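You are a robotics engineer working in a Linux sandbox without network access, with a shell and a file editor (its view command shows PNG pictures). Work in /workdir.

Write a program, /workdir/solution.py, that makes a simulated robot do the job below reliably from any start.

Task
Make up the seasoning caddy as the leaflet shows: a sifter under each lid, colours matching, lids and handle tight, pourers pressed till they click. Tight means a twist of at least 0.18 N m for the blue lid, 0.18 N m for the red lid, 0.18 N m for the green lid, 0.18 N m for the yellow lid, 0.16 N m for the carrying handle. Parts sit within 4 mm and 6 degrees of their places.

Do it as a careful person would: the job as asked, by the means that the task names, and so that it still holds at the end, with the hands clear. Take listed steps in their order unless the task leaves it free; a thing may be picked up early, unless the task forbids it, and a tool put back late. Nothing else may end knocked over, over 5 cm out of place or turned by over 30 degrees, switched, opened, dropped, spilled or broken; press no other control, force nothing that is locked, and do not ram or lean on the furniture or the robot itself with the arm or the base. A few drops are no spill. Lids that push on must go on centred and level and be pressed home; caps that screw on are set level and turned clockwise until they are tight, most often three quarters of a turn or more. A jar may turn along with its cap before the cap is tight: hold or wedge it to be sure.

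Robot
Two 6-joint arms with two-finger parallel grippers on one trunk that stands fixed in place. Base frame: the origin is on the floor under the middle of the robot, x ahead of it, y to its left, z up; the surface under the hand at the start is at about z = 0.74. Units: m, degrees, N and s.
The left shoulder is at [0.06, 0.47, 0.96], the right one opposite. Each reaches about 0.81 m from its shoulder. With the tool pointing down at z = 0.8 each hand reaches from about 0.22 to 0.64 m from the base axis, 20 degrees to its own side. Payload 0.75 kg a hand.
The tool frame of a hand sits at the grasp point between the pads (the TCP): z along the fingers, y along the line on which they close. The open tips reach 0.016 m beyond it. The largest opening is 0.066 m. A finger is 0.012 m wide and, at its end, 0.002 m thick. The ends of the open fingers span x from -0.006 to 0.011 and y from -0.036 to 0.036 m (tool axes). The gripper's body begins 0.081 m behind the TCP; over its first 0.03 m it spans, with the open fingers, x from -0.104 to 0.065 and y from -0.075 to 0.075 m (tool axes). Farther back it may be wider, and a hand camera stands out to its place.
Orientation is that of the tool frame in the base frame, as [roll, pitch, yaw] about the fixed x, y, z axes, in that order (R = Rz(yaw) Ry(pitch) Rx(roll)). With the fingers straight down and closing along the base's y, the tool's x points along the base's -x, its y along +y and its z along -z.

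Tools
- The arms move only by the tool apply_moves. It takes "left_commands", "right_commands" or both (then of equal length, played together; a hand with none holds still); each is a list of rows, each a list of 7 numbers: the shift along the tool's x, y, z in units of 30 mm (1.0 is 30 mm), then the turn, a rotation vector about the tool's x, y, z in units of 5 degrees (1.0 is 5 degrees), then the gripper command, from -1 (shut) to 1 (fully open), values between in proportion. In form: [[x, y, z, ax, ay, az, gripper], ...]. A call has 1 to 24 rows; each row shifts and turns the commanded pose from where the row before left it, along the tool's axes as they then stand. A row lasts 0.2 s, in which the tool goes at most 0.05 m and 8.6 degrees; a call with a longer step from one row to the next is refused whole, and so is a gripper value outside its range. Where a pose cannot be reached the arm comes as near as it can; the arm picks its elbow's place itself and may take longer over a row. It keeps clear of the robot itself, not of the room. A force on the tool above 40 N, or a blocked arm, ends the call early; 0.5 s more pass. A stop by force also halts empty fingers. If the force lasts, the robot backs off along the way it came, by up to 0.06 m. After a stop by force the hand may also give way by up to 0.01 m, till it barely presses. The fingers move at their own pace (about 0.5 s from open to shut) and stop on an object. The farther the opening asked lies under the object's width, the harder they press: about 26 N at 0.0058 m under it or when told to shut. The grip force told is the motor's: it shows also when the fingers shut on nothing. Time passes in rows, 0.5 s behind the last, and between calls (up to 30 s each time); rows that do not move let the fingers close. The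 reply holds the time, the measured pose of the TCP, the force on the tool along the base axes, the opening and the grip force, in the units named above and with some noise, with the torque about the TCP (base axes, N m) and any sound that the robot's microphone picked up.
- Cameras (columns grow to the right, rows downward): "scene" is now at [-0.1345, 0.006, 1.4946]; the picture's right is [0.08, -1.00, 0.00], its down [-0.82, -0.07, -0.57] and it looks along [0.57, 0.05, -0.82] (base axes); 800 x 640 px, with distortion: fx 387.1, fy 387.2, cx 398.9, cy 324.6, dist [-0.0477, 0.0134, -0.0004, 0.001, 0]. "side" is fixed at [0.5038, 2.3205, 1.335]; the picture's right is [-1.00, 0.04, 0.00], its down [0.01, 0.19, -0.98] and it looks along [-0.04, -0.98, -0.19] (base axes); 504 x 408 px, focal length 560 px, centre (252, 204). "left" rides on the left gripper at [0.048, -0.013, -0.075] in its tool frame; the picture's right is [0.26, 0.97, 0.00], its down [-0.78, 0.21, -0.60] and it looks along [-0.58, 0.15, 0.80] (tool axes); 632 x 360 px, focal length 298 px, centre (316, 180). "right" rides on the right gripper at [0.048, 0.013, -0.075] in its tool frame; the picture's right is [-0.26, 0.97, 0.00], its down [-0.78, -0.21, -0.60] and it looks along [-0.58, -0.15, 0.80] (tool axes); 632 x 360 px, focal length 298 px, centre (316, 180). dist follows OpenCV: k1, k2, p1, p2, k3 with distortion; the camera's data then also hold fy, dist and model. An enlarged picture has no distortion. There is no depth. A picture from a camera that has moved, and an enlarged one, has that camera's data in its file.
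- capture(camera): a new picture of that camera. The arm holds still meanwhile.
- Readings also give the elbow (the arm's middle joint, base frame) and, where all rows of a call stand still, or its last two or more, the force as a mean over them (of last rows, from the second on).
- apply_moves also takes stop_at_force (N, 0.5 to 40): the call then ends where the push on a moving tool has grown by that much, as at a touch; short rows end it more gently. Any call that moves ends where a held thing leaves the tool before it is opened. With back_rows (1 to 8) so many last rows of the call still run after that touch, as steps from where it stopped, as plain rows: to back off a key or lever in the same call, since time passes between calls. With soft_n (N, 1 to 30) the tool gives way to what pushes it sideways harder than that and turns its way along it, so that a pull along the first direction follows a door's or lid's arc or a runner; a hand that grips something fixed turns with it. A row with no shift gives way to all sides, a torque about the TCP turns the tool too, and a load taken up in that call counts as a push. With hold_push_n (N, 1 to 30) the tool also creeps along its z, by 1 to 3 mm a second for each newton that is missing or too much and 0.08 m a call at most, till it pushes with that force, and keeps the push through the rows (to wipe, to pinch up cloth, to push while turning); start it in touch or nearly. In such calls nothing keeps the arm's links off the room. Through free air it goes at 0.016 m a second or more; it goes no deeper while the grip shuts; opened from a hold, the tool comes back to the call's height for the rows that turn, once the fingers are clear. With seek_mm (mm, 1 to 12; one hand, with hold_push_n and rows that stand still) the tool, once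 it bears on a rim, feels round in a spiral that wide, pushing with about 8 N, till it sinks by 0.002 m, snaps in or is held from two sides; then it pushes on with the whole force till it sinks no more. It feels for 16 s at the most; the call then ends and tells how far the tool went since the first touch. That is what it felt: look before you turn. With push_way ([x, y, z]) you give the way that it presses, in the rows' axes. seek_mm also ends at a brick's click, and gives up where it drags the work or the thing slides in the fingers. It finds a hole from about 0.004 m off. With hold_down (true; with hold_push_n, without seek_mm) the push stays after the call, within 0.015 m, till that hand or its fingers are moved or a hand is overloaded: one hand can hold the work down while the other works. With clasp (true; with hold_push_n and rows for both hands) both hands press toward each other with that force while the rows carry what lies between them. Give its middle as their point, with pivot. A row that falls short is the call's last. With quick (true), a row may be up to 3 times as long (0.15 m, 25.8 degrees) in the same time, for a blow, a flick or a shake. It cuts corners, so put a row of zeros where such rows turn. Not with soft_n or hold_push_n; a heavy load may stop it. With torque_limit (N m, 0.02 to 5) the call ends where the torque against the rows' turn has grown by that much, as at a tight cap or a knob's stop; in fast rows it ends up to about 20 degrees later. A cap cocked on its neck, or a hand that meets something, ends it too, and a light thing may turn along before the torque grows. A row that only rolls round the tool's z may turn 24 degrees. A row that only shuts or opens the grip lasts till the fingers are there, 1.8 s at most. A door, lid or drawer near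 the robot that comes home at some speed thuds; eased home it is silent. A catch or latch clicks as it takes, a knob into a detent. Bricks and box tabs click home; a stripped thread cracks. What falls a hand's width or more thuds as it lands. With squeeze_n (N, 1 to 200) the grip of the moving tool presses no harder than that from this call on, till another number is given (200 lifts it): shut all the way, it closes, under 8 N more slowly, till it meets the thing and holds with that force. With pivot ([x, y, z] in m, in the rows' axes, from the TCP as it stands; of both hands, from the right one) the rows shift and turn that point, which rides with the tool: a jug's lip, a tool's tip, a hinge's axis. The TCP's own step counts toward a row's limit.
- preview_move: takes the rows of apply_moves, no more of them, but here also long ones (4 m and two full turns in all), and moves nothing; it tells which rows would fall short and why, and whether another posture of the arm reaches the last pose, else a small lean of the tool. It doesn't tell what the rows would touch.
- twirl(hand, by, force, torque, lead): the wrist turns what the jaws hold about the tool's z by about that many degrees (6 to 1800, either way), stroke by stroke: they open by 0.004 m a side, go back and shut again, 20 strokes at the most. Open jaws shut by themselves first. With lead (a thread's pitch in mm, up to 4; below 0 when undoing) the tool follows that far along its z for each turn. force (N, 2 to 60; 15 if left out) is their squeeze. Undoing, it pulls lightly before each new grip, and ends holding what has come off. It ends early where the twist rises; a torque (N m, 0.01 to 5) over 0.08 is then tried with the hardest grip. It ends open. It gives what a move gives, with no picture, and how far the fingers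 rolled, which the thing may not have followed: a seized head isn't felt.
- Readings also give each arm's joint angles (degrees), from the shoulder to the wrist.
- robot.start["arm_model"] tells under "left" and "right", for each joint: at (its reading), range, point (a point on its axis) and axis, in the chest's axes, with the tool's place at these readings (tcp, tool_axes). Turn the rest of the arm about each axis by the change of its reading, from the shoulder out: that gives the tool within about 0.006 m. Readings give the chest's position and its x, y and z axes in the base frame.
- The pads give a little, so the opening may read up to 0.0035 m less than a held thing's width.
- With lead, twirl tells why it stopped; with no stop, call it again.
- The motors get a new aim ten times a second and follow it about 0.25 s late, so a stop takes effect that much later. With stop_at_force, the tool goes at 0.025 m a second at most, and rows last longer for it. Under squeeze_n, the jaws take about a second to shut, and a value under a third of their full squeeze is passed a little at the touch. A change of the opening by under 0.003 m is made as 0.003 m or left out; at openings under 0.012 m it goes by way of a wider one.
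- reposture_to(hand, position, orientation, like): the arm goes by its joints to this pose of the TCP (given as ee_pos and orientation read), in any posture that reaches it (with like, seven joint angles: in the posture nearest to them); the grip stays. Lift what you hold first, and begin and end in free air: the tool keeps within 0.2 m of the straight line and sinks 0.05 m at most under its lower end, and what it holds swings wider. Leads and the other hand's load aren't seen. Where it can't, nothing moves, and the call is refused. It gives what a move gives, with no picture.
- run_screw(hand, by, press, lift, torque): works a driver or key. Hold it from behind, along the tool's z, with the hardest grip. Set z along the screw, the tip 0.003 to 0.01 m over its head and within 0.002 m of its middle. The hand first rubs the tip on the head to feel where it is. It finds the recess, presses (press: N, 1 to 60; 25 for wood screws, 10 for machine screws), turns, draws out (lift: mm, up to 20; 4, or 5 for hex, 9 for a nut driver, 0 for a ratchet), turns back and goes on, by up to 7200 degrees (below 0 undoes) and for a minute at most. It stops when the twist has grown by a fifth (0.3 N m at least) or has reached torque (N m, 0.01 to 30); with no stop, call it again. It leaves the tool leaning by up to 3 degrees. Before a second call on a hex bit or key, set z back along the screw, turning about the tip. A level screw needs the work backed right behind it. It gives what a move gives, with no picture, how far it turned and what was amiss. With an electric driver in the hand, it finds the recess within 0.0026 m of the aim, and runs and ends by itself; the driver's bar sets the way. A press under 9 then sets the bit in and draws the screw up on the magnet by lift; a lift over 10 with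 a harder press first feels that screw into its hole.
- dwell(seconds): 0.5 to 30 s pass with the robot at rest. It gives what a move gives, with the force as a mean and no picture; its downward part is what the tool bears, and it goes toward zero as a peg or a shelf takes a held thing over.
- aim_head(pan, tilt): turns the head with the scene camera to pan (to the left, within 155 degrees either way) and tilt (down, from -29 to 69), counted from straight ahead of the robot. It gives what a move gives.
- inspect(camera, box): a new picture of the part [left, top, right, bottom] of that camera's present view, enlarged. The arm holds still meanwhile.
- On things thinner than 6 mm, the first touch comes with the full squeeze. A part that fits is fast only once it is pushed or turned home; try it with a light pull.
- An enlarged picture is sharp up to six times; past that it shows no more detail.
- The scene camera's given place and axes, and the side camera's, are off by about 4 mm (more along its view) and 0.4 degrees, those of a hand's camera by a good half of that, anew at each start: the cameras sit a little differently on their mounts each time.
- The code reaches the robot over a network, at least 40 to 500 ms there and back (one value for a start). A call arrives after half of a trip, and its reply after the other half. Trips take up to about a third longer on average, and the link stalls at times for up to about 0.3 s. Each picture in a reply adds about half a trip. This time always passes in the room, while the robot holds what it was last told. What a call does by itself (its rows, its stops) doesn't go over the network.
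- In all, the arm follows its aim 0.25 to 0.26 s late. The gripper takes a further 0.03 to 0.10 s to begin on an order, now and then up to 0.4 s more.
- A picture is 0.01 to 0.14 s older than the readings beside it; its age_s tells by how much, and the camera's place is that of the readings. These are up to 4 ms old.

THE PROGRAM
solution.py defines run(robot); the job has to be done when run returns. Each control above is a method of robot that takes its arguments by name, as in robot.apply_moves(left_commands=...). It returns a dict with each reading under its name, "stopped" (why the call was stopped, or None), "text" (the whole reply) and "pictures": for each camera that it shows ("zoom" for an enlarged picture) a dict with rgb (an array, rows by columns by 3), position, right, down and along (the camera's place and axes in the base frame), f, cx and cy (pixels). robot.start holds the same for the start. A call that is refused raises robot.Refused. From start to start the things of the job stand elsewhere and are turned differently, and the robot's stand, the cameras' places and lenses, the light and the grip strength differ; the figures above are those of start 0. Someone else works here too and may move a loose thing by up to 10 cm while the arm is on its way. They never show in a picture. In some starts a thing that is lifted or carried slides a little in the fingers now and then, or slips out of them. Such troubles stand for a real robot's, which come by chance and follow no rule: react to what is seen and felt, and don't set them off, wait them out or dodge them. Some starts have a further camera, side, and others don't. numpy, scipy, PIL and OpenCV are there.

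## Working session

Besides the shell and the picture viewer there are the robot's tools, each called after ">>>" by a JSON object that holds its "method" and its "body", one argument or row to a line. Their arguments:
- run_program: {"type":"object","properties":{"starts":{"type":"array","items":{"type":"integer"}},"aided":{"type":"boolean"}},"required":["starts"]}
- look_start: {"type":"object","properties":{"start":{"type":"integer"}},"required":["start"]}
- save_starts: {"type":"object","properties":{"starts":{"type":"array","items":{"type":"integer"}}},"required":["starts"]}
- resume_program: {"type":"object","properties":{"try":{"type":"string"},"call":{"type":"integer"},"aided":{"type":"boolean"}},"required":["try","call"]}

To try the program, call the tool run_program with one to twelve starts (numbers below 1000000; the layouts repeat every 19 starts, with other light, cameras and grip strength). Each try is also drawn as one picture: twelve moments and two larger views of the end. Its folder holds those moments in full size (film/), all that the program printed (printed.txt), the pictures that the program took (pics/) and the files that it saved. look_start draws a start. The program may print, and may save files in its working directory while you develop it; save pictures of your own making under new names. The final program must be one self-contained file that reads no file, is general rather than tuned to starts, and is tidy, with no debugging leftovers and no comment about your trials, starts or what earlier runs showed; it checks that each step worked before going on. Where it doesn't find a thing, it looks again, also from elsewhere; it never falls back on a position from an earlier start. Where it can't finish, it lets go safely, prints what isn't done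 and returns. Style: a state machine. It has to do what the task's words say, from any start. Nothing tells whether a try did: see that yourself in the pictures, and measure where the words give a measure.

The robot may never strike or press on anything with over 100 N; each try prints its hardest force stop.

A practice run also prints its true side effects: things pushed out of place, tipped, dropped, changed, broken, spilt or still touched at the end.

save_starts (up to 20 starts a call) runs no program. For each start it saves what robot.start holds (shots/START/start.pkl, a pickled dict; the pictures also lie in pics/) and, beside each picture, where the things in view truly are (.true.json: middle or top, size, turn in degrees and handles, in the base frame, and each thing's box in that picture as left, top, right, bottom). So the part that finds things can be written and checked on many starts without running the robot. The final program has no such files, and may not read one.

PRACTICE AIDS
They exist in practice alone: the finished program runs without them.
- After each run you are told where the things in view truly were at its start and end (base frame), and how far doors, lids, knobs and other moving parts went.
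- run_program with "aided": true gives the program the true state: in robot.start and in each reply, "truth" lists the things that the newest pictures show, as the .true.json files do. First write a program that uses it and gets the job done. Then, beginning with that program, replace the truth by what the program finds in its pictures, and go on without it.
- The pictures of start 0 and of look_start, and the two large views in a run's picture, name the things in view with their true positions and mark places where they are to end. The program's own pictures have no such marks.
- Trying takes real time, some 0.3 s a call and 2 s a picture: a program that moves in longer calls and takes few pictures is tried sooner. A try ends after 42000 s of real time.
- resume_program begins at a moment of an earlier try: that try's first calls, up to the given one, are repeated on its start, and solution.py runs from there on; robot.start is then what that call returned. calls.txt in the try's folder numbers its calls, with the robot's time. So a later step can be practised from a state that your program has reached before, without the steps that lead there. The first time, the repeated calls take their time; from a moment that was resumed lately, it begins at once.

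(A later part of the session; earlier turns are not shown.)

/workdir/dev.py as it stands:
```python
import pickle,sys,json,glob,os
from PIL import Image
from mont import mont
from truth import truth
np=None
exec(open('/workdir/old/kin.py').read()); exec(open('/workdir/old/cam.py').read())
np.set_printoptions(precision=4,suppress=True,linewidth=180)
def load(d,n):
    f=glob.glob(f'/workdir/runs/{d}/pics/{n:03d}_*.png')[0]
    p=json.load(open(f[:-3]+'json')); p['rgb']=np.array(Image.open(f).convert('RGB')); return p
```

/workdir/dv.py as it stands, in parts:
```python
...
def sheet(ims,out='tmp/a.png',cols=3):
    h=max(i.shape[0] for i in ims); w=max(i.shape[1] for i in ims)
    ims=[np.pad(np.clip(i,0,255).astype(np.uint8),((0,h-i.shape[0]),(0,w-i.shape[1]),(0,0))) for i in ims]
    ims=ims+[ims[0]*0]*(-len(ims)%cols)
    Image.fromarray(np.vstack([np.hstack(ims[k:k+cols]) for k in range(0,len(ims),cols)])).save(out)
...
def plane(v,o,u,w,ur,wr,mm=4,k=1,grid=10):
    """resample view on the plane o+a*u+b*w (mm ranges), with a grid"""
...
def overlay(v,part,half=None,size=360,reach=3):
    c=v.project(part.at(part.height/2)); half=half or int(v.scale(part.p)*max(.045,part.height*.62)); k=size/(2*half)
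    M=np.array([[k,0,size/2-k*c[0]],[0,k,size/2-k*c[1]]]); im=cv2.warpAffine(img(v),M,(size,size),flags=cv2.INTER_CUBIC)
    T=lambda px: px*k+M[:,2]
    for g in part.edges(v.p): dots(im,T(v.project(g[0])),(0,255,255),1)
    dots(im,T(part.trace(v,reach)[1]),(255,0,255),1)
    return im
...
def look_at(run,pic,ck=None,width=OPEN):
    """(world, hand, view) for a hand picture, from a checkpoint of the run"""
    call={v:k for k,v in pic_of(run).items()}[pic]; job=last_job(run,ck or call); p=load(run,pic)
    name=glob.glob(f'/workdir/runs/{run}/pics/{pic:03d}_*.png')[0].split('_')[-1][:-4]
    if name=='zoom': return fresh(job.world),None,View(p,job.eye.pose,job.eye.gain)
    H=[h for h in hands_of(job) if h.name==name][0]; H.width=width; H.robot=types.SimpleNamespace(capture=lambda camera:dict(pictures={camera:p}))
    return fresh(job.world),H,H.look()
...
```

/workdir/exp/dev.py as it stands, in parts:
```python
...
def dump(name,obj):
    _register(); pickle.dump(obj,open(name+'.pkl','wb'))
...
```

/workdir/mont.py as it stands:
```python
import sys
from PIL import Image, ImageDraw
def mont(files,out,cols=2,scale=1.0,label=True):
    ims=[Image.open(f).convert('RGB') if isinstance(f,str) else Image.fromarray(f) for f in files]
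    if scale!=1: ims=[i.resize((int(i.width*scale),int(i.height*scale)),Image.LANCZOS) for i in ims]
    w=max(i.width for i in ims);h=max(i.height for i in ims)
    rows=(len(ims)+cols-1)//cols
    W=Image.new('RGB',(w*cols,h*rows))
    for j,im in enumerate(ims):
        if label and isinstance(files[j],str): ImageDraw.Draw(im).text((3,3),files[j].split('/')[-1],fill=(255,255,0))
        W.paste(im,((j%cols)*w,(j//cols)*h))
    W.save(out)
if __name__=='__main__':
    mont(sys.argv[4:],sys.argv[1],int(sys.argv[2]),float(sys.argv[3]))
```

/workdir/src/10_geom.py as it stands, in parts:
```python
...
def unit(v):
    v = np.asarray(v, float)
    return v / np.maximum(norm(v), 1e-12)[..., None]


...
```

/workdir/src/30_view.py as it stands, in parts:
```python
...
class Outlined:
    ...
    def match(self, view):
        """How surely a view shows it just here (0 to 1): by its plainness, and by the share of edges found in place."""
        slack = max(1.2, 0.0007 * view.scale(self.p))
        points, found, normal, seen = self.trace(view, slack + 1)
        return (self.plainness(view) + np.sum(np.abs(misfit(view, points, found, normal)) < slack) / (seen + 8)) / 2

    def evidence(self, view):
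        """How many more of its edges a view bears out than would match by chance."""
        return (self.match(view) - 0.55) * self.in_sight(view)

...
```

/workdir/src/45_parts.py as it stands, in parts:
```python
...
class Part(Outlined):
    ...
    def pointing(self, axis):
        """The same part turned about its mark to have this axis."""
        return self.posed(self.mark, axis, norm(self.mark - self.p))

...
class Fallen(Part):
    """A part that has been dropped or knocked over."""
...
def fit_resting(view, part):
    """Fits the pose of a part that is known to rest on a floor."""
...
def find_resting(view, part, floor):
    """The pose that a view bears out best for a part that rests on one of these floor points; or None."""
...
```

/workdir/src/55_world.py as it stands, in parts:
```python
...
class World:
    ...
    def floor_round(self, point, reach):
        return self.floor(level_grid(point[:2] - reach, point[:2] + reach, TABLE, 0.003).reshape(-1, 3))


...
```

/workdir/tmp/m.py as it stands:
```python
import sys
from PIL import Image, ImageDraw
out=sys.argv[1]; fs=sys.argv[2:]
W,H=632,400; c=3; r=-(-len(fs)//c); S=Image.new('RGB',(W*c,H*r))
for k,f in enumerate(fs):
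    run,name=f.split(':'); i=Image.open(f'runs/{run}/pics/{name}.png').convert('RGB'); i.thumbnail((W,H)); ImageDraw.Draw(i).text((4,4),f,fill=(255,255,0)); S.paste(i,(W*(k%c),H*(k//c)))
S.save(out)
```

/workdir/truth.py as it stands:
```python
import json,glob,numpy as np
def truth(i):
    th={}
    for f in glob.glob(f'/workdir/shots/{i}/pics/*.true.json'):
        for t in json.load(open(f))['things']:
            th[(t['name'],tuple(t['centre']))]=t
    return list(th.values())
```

View /workdir/runs/078_start117/film.png

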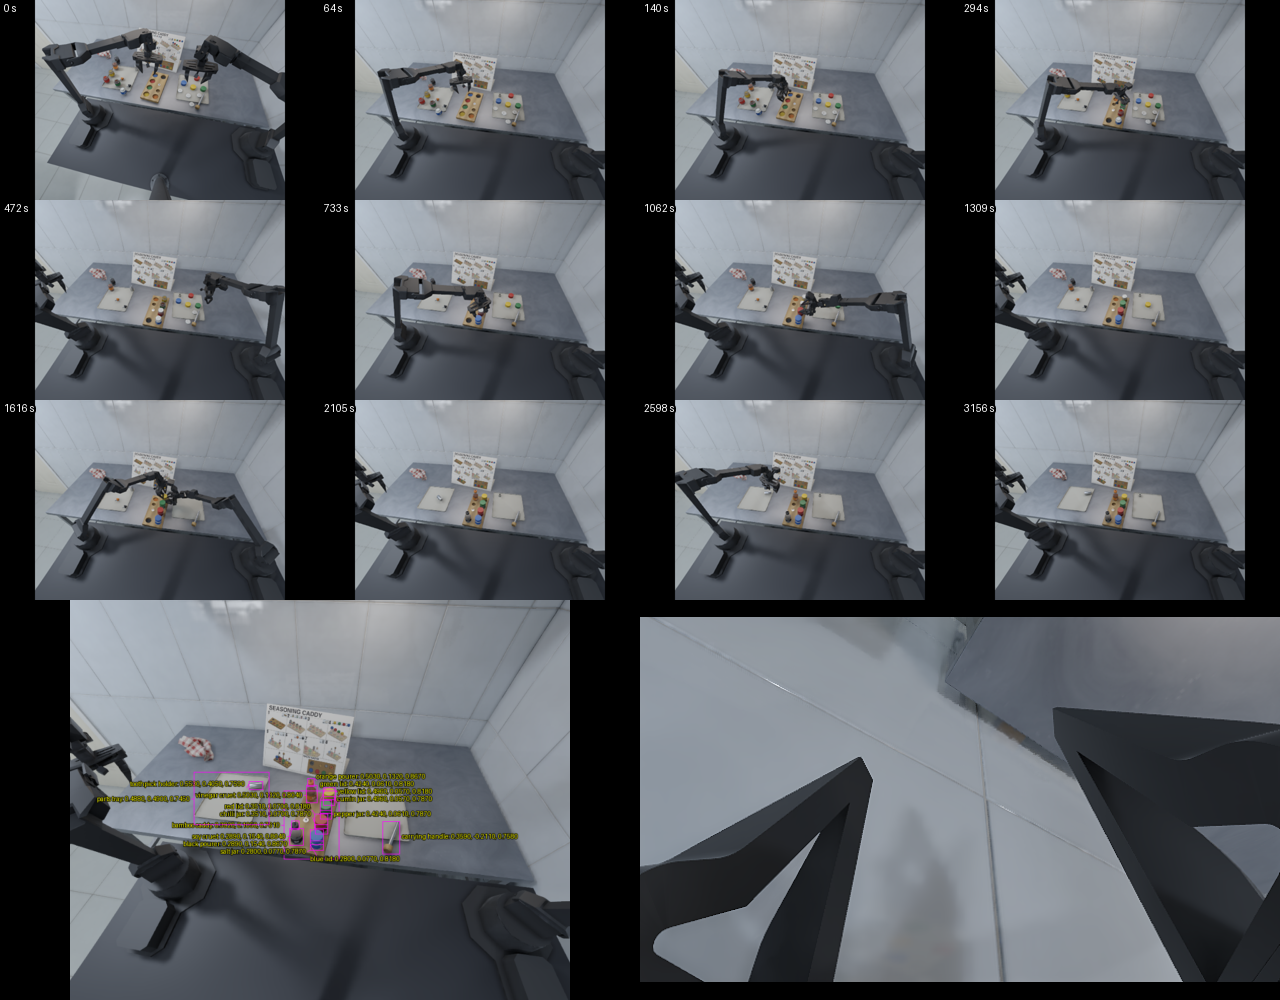

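```bash
cd /workdir && python3 tmp/m.py tmp/b.png $(for p in 821_zoom 824_left 840_zoom 848_left 863_zoom 868_left 886_zoom 941_zoom 1032_zoom 1053_left 1056_left 1064_left; do echo 078_start117:$p; done); (time python3 rp.py 078_start117 > tmp/rp.out 2>&1; tail -3 tmp/rp.out) 2>&1 | tail
```

```text
real	2m13.186s
user	2m12.392s
sys	0m0.931s
red lid: done
green lid: done
yellow lid: done
```

View /workdir/tmp/b.png

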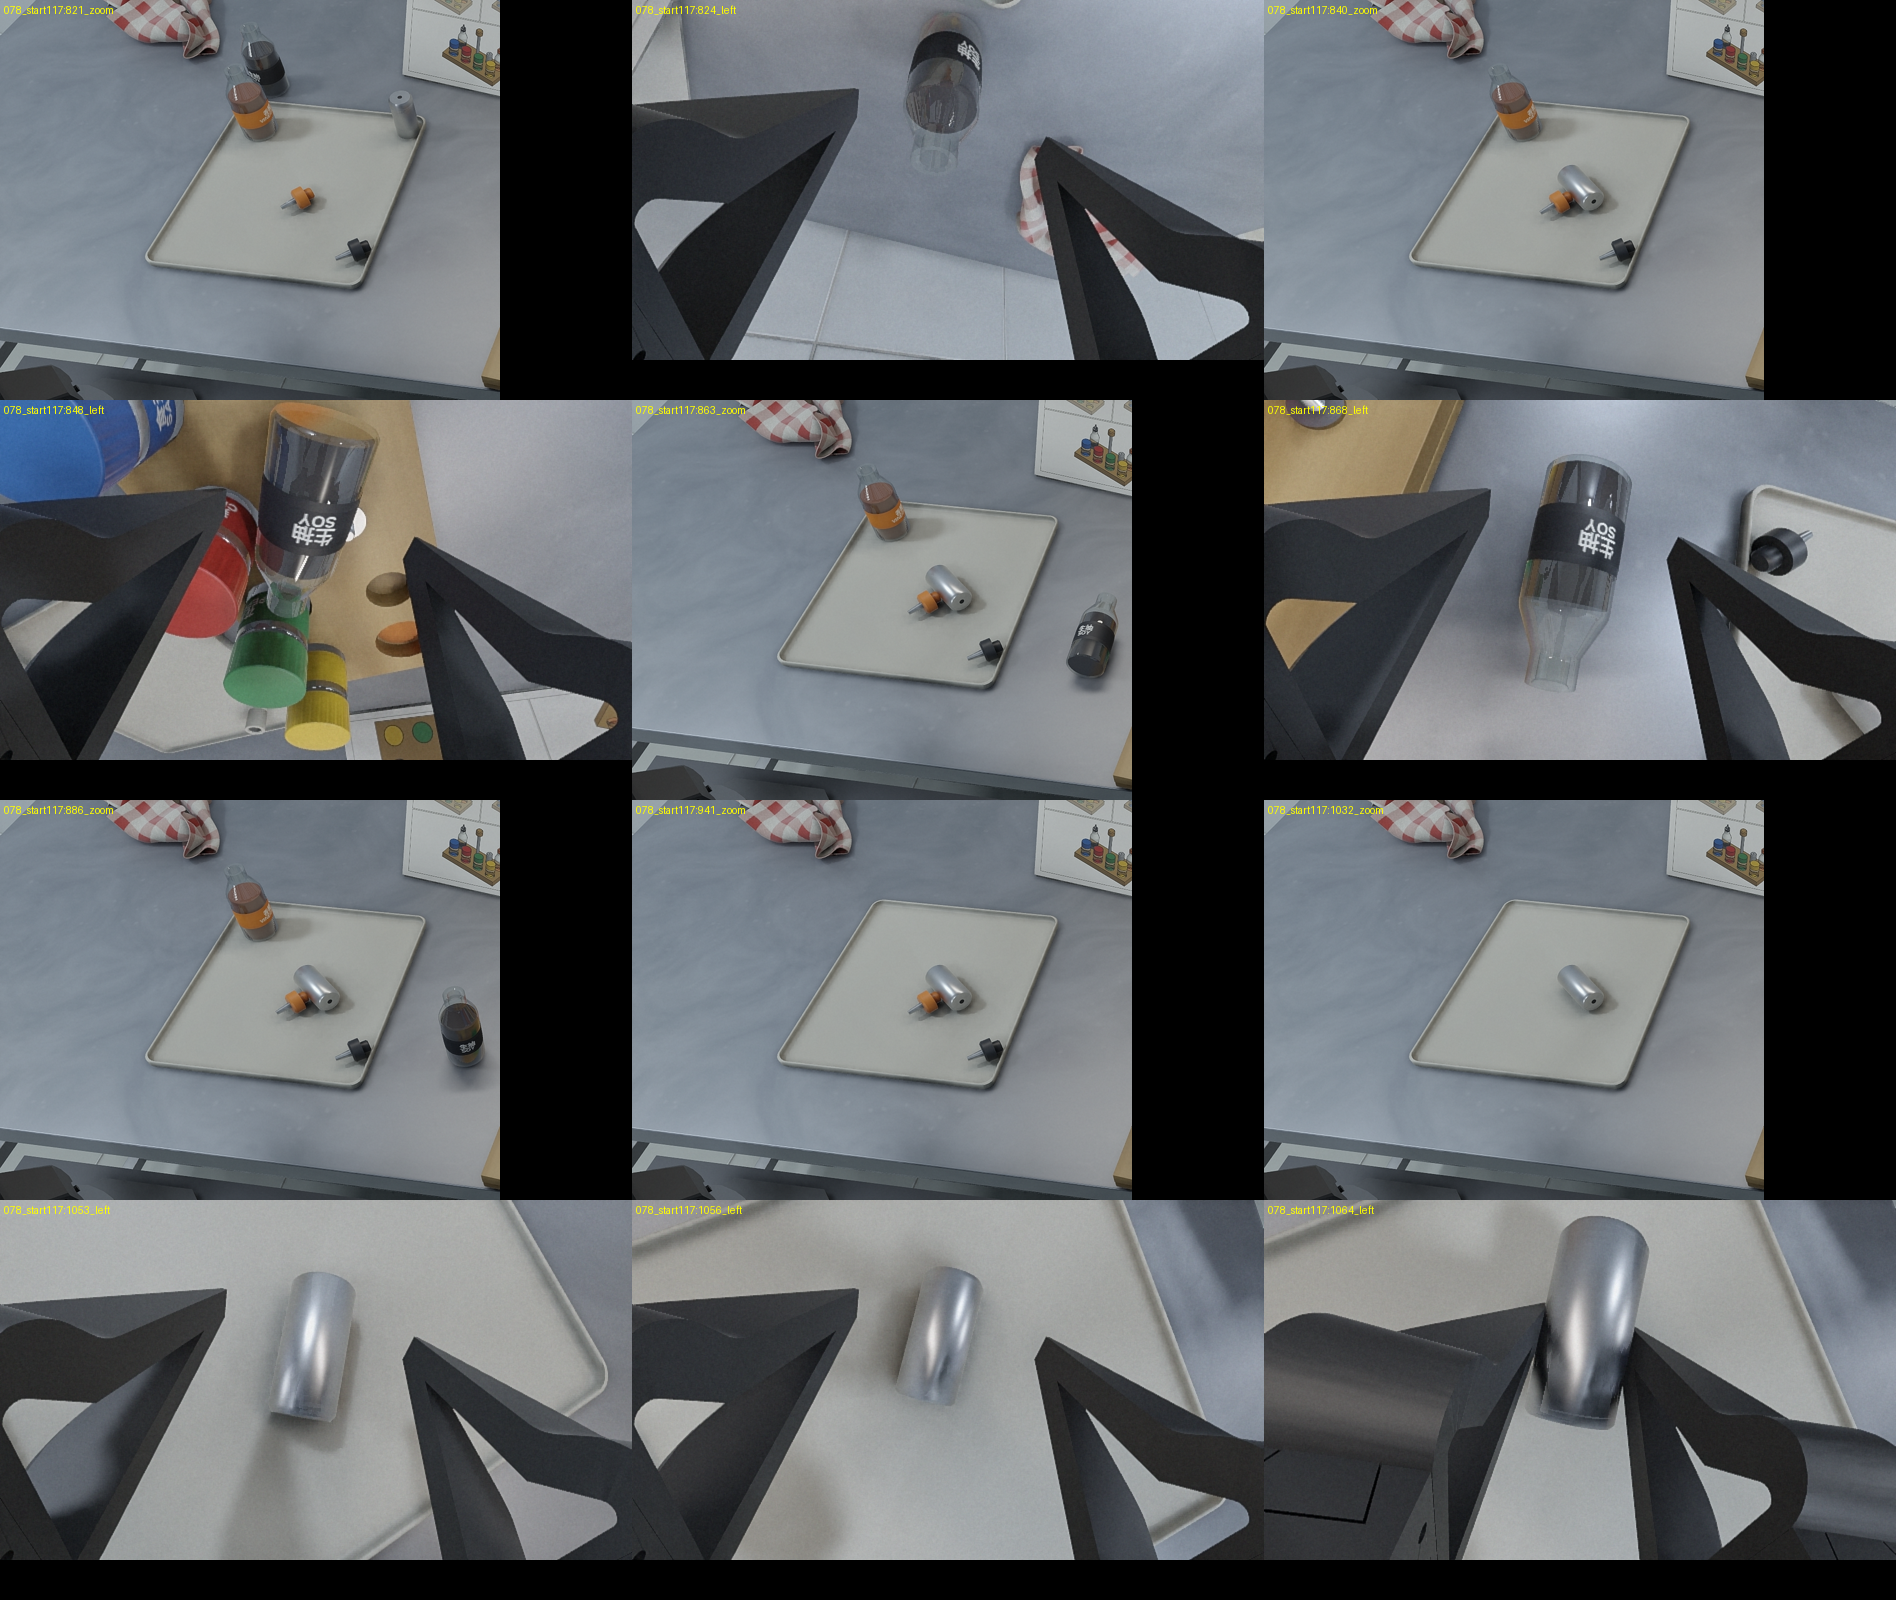

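```bash
cd /workdir && python3 tmp/m.py tmp/b.png $(for p in 1078_zoom 1081_left 1083_left 1091_zoom 1095_left 1097_left 1104_left 1117_zoom 1121_left 1124_left 1126_left 1131_left 1284_zoom 1292_left 1295_left; do echo 078_start117:$p; done); tail -12 runs/078_start117/dev.log | cut -c1-200
```

```text
[734 1610s]     (tool off its aim by [ 0.96 -1.34 -2.66] )
[734 1610s]   seated yellow lid l20 [ 1.57  0.46 -5.13] [-0.41  0.81] plain 0.81 
[761 1653s]     (tool off its aim by [ 8.45 -4.21  4.11] )
[761 1653s]   seated yellow lid r64 [ 2.52 -0.62 -5.79] [-0.02 -0.45] plain 0.66 
[766 1664s]   caddy scene True [-0.2  -0.51  0.02] [387.24 108.14  -5.5 ]
[766 1664s] checkpoint fetch black cruet 220MB
[768 1676s]   refind black cruet [ 1.43 -0.02 -0.05] turn 0 plain 0.86 
[768 1676s] checkpoint place black cruet 220MB
[768 1676s] DIVERGED (missed restart)
[775 1676s] DIVERGED (missed restart)
[781 1676s] DIVERGED (missed restart)
[782 1676s] DIVERGED ('capture',) (783, 1704.2, 'inspect')
```

View /workdir/tmp/b.png

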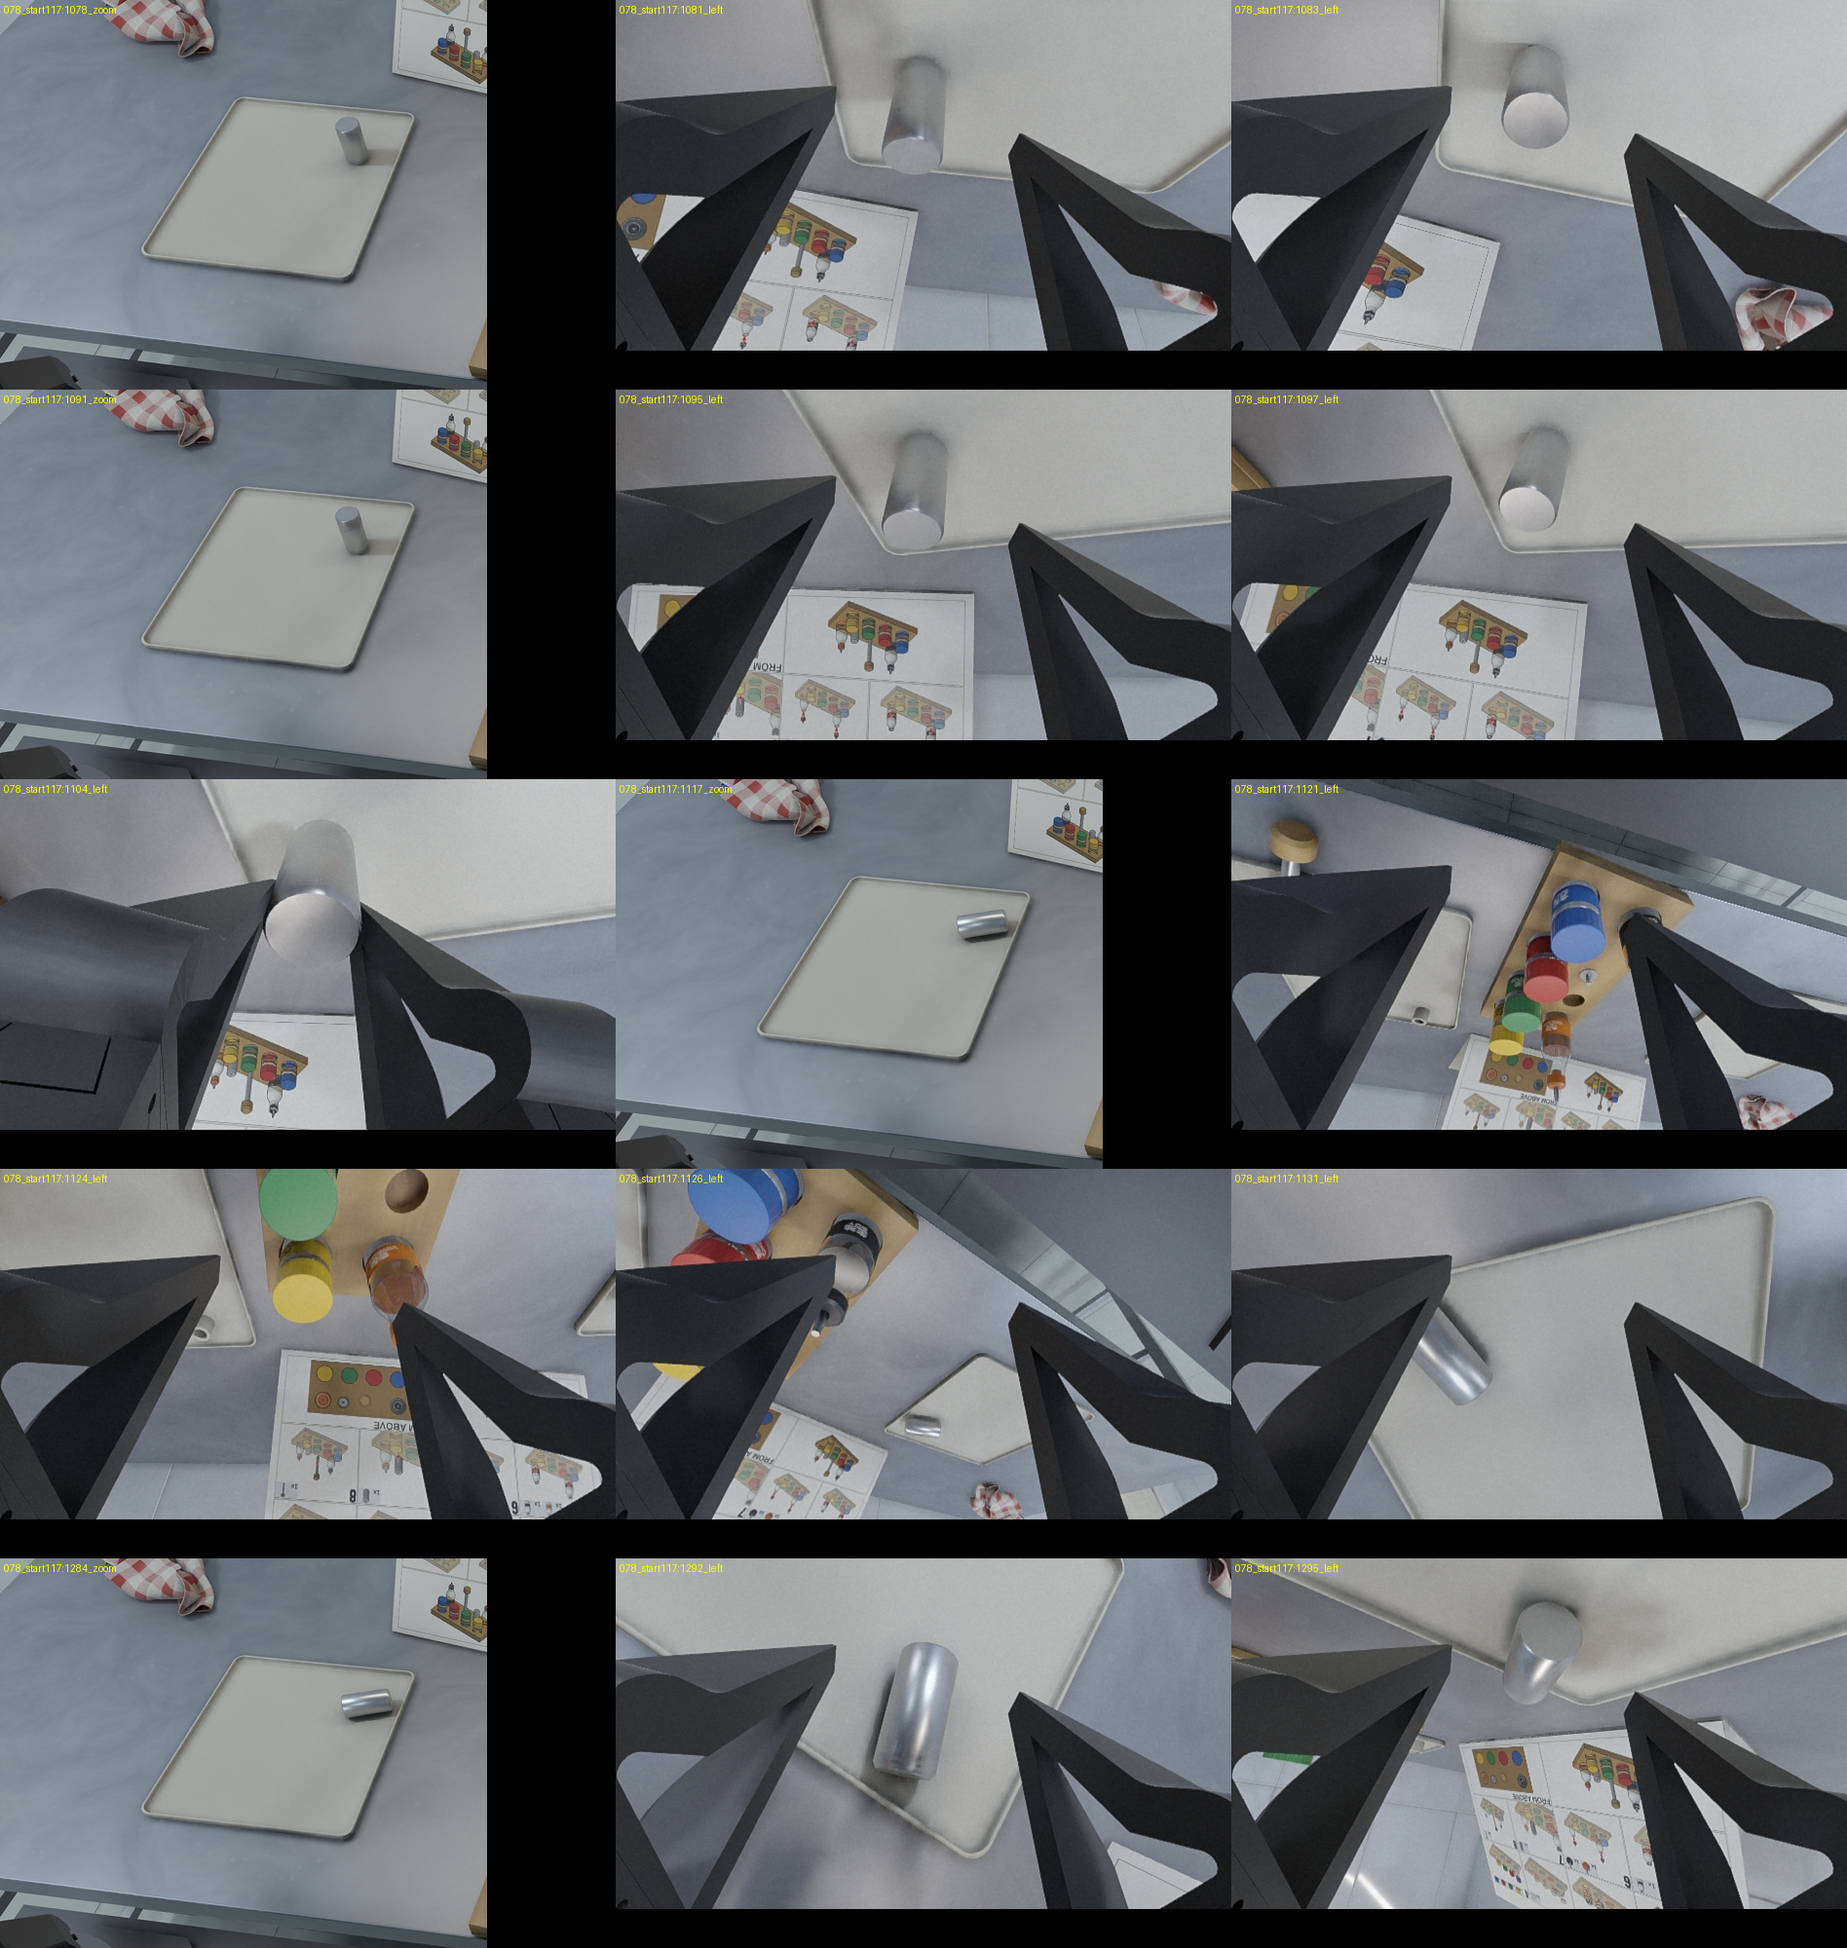

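```bash
cd /workdir && sed -n 80,140p dv.py; cat > t123.py <<'E'
from dv import *
run='078_start117'
A=[840,863,886,911,941,986,1032,1053,1056]; B=[1078,1081,1083,1091,1095,1097]; C=[1117,1126,1131,1139,1184,1199,1201,1209,1284,1292,1295,1304,1307,1310,1323,1326,1338,1341,1354,1357]
V={p:look_at(run,p) for p in A+B+C}
pickle.dump(None,open('tmp/x.pkl','wb'))
ims=[]
for p,(w,h,v) in V.items():
    c=np.array([.5,.44,.759] if p in A else [.56,.41,.759])
    f=find_resting(v,Fallen('holder','steel'),w.floor_round(c,.05))
    if f is None: print(p,None); continue
    g=fit_resting(v,f.pointing(-f.axis))
    print(p,v.size[0],f.middle,f.axis,'m %.2f ev %.1f | flipped m %.2f ev %.1f'%(f.match(v),f.evidence(v),g.match(v),g.evidence(v)))
    ims.append(overlay(v,f,size=260))
sheet(ims,cols=7)
E
time python3 t123.py
```

```text
def hand_view(run,ck,hand,png):
    """the view of a hand at a checkpoint, from a saved picture"""
    job=unpickle(f'{run}*/ck_{ck}.pkl'); h=[h for h in job.hands if h.name==hand][0]
    f=glob.glob(f'/workdir/runs/{run}*/pics/{png}')[0]; p=json.load(open(f[:-3]+'json')); p['rgb']=np.array(Image.open(f).convert('RGB'))
    v=View(p,h.camera(),h.gain); h.hide_fingers(v); return job,h,v

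def kept(path):
    d=unpickle(path[len('/workdir/runs/'):] if path.startswith('/') else path); v=d['view']
    raw=cv2.imdecode(v.raw,1); w=View.__new__(View); w.__dict__.update(v.__dict__); w.raw=raw; w.rgb=raw*np.float32(d['gain'])
    w.hidden=np.float32(np.unpackbits(v.hidden)[:raw.shape[0]*raw.shape[1]].reshape(raw.shape[:2])); d['view']=w
    for k,p in d.items():
        if type(p).__name__=='Part': d[k]=Part(p.kind,p.colour,p.p,p.axis)
    return d
def picture_at(run,call):
    """the picture file of a call"""
    d=glob.glob(f'/workdir/runs/{run}*')[0]; calls=[int(l.split()[0]) for l in open(d+'/calls.txt') if l.split()[-1] in('capture','inspect')]
    pics=sorted(glob.glob(d+'/pics/*.png'),key=lambda f:int(os.path.basename(f).split('_')[0])); pics=[p for p in pics if int(os.path.basename(p).split('_')[0])>0]
    return dict(zip(calls[::-1],pics[::-1]))[call]
def load_view(run,ck,call,hand):
    """held part at the place checkpoint ck, view at a later call"""
    job=unpickle(f'{run}*/ck_{ck}.pkl'); h=[h for h in job.hands if h.name==hand][0]
    f=picture_at(run,call); p=json.load(open(f[:-3]+'json')); p['rgb']=np.array(Image.open(f).convert('RGB'))
    h.q=[x for x in follows(run) if x['n']<call and x['hand']==hand][-1]['q']
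    class R:
        def capture(s,camera): return dict(pictures={camera:p})
    H=Hand.__new__(Hand); H.__dict__.update(h.__dict__); H.robot=R(); H.held=Part(h.held.kind,h.held.colour,h.held.p,h.held.axis)
    return job,H,H.look()
def hand_views(run,lo=0,hi=1e9):
    """(call, job, hand, view) for each hand picture of a run, with the world of the checkpoint before it"""
    d=glob.glob(f'/workdir/runs/{run}*')[0]; calls=[int(l.split()[0]) for l in open(d+'/calls.txt') if l.split()[-1] in('capture','inspect')]
    pics=sorted(glob.glob(d+'/pics/*.png'),key=lambda f:int(os.path.basename(f).split('_')[0])); pics=[p for p in pics if int(os.path.basename(p).split('_')[0])>0]
    cks=sorted(int(f.split('_')[-1][:-4]) for f in glob.glob(d+'/ck_*.pkl')); F=follows(run); cur=None
    for n,f in sorted(zip(calls[::-1],pics[::-1])):
        name=f.split('_')[-1][:-4]
        if name not in('left','right') or n<cks[0] or not lo<=n<=hi: continue
        ck=max(c for c in cks if c<n)
        if ck!=cur: job=unpickle(f'{run}*/ck_{ck}.pkl'); cur=ck
        h=[h for h in job.hands if h.name==name][0]; p=json.load(open(f[:-3]+'json')); p['rgb']=np.array(Image.open(f).convert('RGB'))
        H=Hand.__new__(Hand); H.__dict__.update(h.__dict__); last=[x for x in F if x['n']<n and x['hand']==name][-1]; H.q=last['q']
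        H.robot=types.SimpleNamespace(capture=lambda camera:dict(pictures={camera:p}))
        H.held=h.held and last['held'] and Part(h.held.kind,h.held.colour,h.held.p,h.held.axis); H.width=h.width if H.held else OPEN
        yield n,fresh(job.world),H,H.look()
def fresh(w):
    P=lambda p:Part(p.kind,p.colour,p.p,p.axis)
    W=World(Caddy(*w.caddy.state)); W.trays={k:Tray(*t.state) for k,t in w.trays.items()}; W.leaflet=Leaflet(*w.leaflet.state); W.edge=TableEdge(*w.edge.state)
    W.loose=[P(p) for p in w.loose]; W.fitted={k:P(p) for k,p in w.fitted.items()}; return W
def tile_at(run,call,job):
    f=picture_at(run,call); p=json.load(open(f[:-3]+'json')); p['rgb']=np.array(Image.open(f).convert('RGB'))
    return View(p,job.eye.pose,job.eye.gain)
def last_job(run,call=1e9):
    cks=sorted(int(f.split('_')[-1][:-4]) for f in glob.glob(f'/workdir/runs/{run}*/ck_*.pkl'))
    return unpickle(f'{run}*/ck_{max(c for c in cks if c<=call)}.pkl')
def shade(v): 
    w=copy.copy(v); w.rgb=v.rgb*(1-.4*v.hidden[...,None]); return w
@functools.cache
def pic_of(run):
    """call number -> picture number"""
    calls=[int(l.split()[0]) for l in open(f'/workdir/runs/{run}/calls.txt') if 'capture' in l or 'inspect' in l]
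    pics=sorted(int(os.path.basename(f).split('_')[0]) for f in glob.glob(f'/workdir/runs/{run}/pics/*.png'))
    return dict(zip(calls,[p for p in pics if p]))
def look_at(run,pic,ck=None,width=OPEN):
840 800 [0.47 0.46 0.76] [-0.52 -0.86  0.01] m 0.63 ev 9.2 | flipped m 0.50 ev -3.3
863 800 [0.47 0.46 0.76] [-0.63 -0.78  0.01] m 0.81 ev 29.2 | flipped m 0.81 ev 18.2
886 800 [0.47 0.46 0.76] [-0.63 -0.78  0.01] m 0.81 ev 29.8 | flipped m 0.80 ev 17.8
911 800 [0.47 0.46 0.76] [-0.63 -0.78  0.01] m 0.81 ev 29.1 | flipped m 0.81 ev 17.9
941 800 [0.47 0.46 0.76] [-0.63 -0.78  0.01] m 0.80 ev 28.5 | flipped m 0.82 ev 18.9
986 800 [0.47 0.46 0.76] [-0.63 -0.78  0.01] m 0.81 ev 28.9 | flipped m 0.82 ev 18.8
1032 800 [0.47 0.46 0.76] [-0.63 -0.78  0.01] m 0.80 ev 27.9 | flipped m 0.77 ev 15.2
1053 632 [0.47 0.46 0.76] [ 0.65  0.72 -0.26] m 0.72 ev 12.7 | flipped m 0.60 ev 6.3
1056 632 [0.47 0.46 0.76] [-0.62 -0.78  0.06] m 0.68 ev 9.9 | flipped m 0.67 ev 9.2
1078 800 [0.54 0.42 0.77] [0.78 0.47 0.43] m 0.77 ev 16.5 | flipped m 0.67 ev 15.9
1081 632 [0.54 0.42 0.78] [ 0.66 -0.    0.75] m 0.70 ev 11.0 | flipped m 0.70 ev 11.5
1083 632 [0.54 0.42 0.77] [0.05 0.01 1.  ] m 0.58 ev 3.1 | flipped m 0.79 ev 12.2
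1091 800 [0.54 0.43 0.77] [0.78 0.47 0.42] m 0.78 ev 17.8 | flipped m 0.67 ev 15.6
1095 632 [0.54 0.42 0.78] [ 0.52 -0.14  0.84] m 0.68 ev 9.3 | flipped m 0.68 ev 9.7
1097 632 [0.54 0.42 0.78] [ 0.58 -0.33  0.74] m 0.60 ev 3.9 | flipped m 0.64 ev 6.6
1117 800 [0.53 0.41 0.76] [-0.42  0.91  0.04] m 0.72 ev 13.6 | flipped m 0.74 ev 14.8
1126 632 [0.52 0.39 0.77] [ 0.52 -0.85 -0.07] m 0.89 ev 27.1 | flipped m 0.89 ev 26.9
1131 632 [0.55 0.41 0.76] [-0.3   0.94 -0.13] m 0.76 ev 11.1 | flipped m 0.73 ev 8.8
1139 800 [0.53 0.41 0.76] [-0.42  0.91  0.03] m 0.72 ev 13.5 | flipped m 0.74 ev 15.3
1184 800 [0.53 0.41 0.76] [-0.44  0.9   0.05] m 0.73 ev 14.3 | flipped m 0.79 ev 19.3
1199 632 [0.55 0.41 0.76] [ 0.36 -0.93  0.03] m 0.71 ev 11.8 | flipped m 0.71 ev 12.0
1201 632 [0.55 0.41 0.77] [ 0.41 -0.88  0.24] m 0.63 ev 5.8 | flipped m 0.61 ev 4.4
1209 800 [0.54 0.41 0.76] [ 0.66 -0.66 -0.35] m 0.82 ev 20.3 | flipped m 0.62 ev 8.3
1284 800 [0.53 0.41 0.76] [-0.43  0.9   0.04] m 0.76 ev 16.8 | flipped m 0.75 ev 15.9
1292 632 [0.55 0.41 0.76] [-0.38  0.92  0.08] m 0.84 ev 21.7 | flipped m 0.83 ev 20.0
1295 632 [0.61 0.36 0.76] [-0.37 -0.93  0.08] m 0.59 ev 3.2 | flipped m 0.44 ev -13.4
1304 800 [0.53 0.41 0.76] [-0.4   0.91  0.12] m 0.76 ev 17.1 | flipped m 0.74 ev 15.5
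1307 632 [0.55 0.41 0.76] [ 0.38 -0.92  0.04] m 0.78 ev 17.7 | flipped m 0.78 ev 16.5
1310 632 [0.55 0.41 0.76] [ 0.34 -0.93  0.11] m 0.76 ev 14.8 | flipped m 0.76 ev 16.0
1323 632 [0.55 0.41 0.76] [ 0.35 -0.93  0.09] m 0.64 ev 7.2 | flipped m 0.63 ev 5.7
1326 632 [0.55 0.41 0.76] [-0.37  0.92  0.1 ] m 0.76 ev 16.3 | flipped m 0.77 ev 16.2
1338 632 [0.55 0.41 0.76] [ 0.39 -0.92  0.05] m 0.77 ev 16.6 | flipped m 0.74 ev 13.9
1341 632 [0.55 0.41 0.76] [-0.34  0.94  0.06] m 0.76 ev 11.1 | flipped m 0.58 ev 1.4
1354 632 [0.55 0.41 0.76] [-0.41  0.91  0.08] m 0.82 ev 20.5 | flipped m 0.82 ev 19.9
1357 632 [0.55 0.41 0.76] [ 0.35 -0.93  0.11] m 0.66 ev 8.3 | flipped m 0.69 ev 10.1
real	1m8.361s
user	1m8.057s
sys	0m0.290s
```

View /workdir/tmp/a.png

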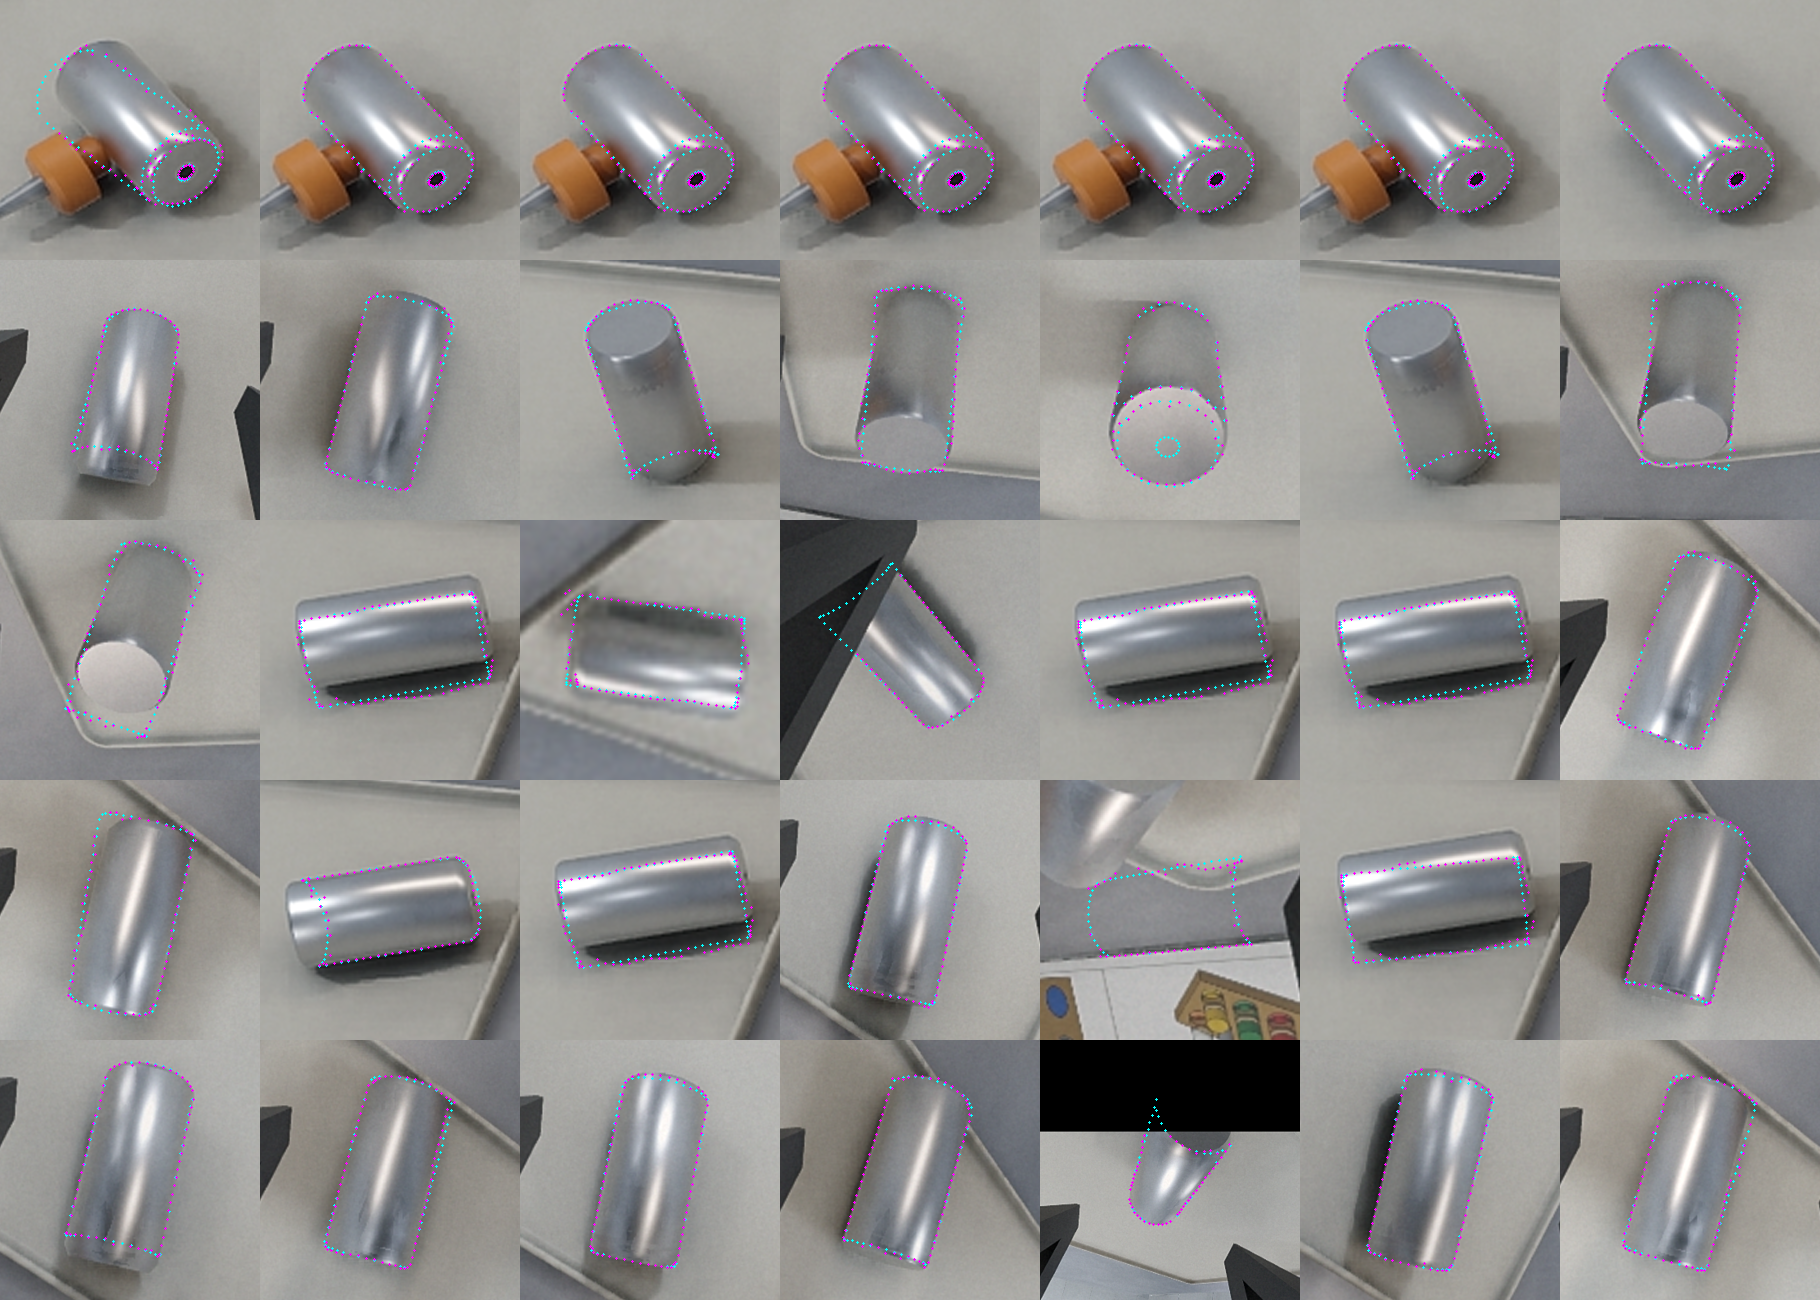

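```bash
cd /workdir && sed -n 140,160p dv.py; cat > t124.py <<'E'
from dv import *
run='078_start117'
ims=[]
for p,c,a in ((1292,(.553,.405,.759),(.36,-.93,0)),(1307,(.553,.405,.759),(.36,-.93,0)),(1326,(.553,.405,.759),(.36,-.93,0)),(1117,(.545,.41,.759),(.36,-.93,0))):
    w,h,v=look_at(run,p); a=unit(a); c=np.array(c)+[-.005,.003,0]; s=unit(np.cross(a,v.p-c))
    ims.append(plane(v,c,a,s,(-45,45),(-25,25),mm=10,k=1.3,grid=5))
sheet(ims,cols=2)
E
python3 t124.py
```

```text
def look_at(run,pic,ck=None,width=OPEN):
    """(world, hand, view) for a hand picture, from a checkpoint of the run"""
    call={v:k for k,v in pic_of(run).items()}[pic]; job=last_job(run,ck or call); p=load(run,pic)
    name=glob.glob(f'/workdir/runs/{run}/pics/{pic:03d}_*.png')[0].split('_')[-1][:-4]
    if name=='zoom': return fresh(job.world),None,View(p,job.eye.pose,job.eye.gain)
    H=[h for h in hands_of(job) if h.name==name][0]; H.width=width; H.robot=types.SimpleNamespace(capture=lambda camera:dict(pictures={camera:p}))
    return fresh(job.world),H,H.look()
def hands_of(job):
    out=[]
    for h in job.hands:
        H=Hand.__new__(Hand); H.__dict__.update(h.__dict__); H.held=h.held and Part(h.held.kind,h.held.colour,h.held.p,h.held.axis); out.append(H)
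    return out
```

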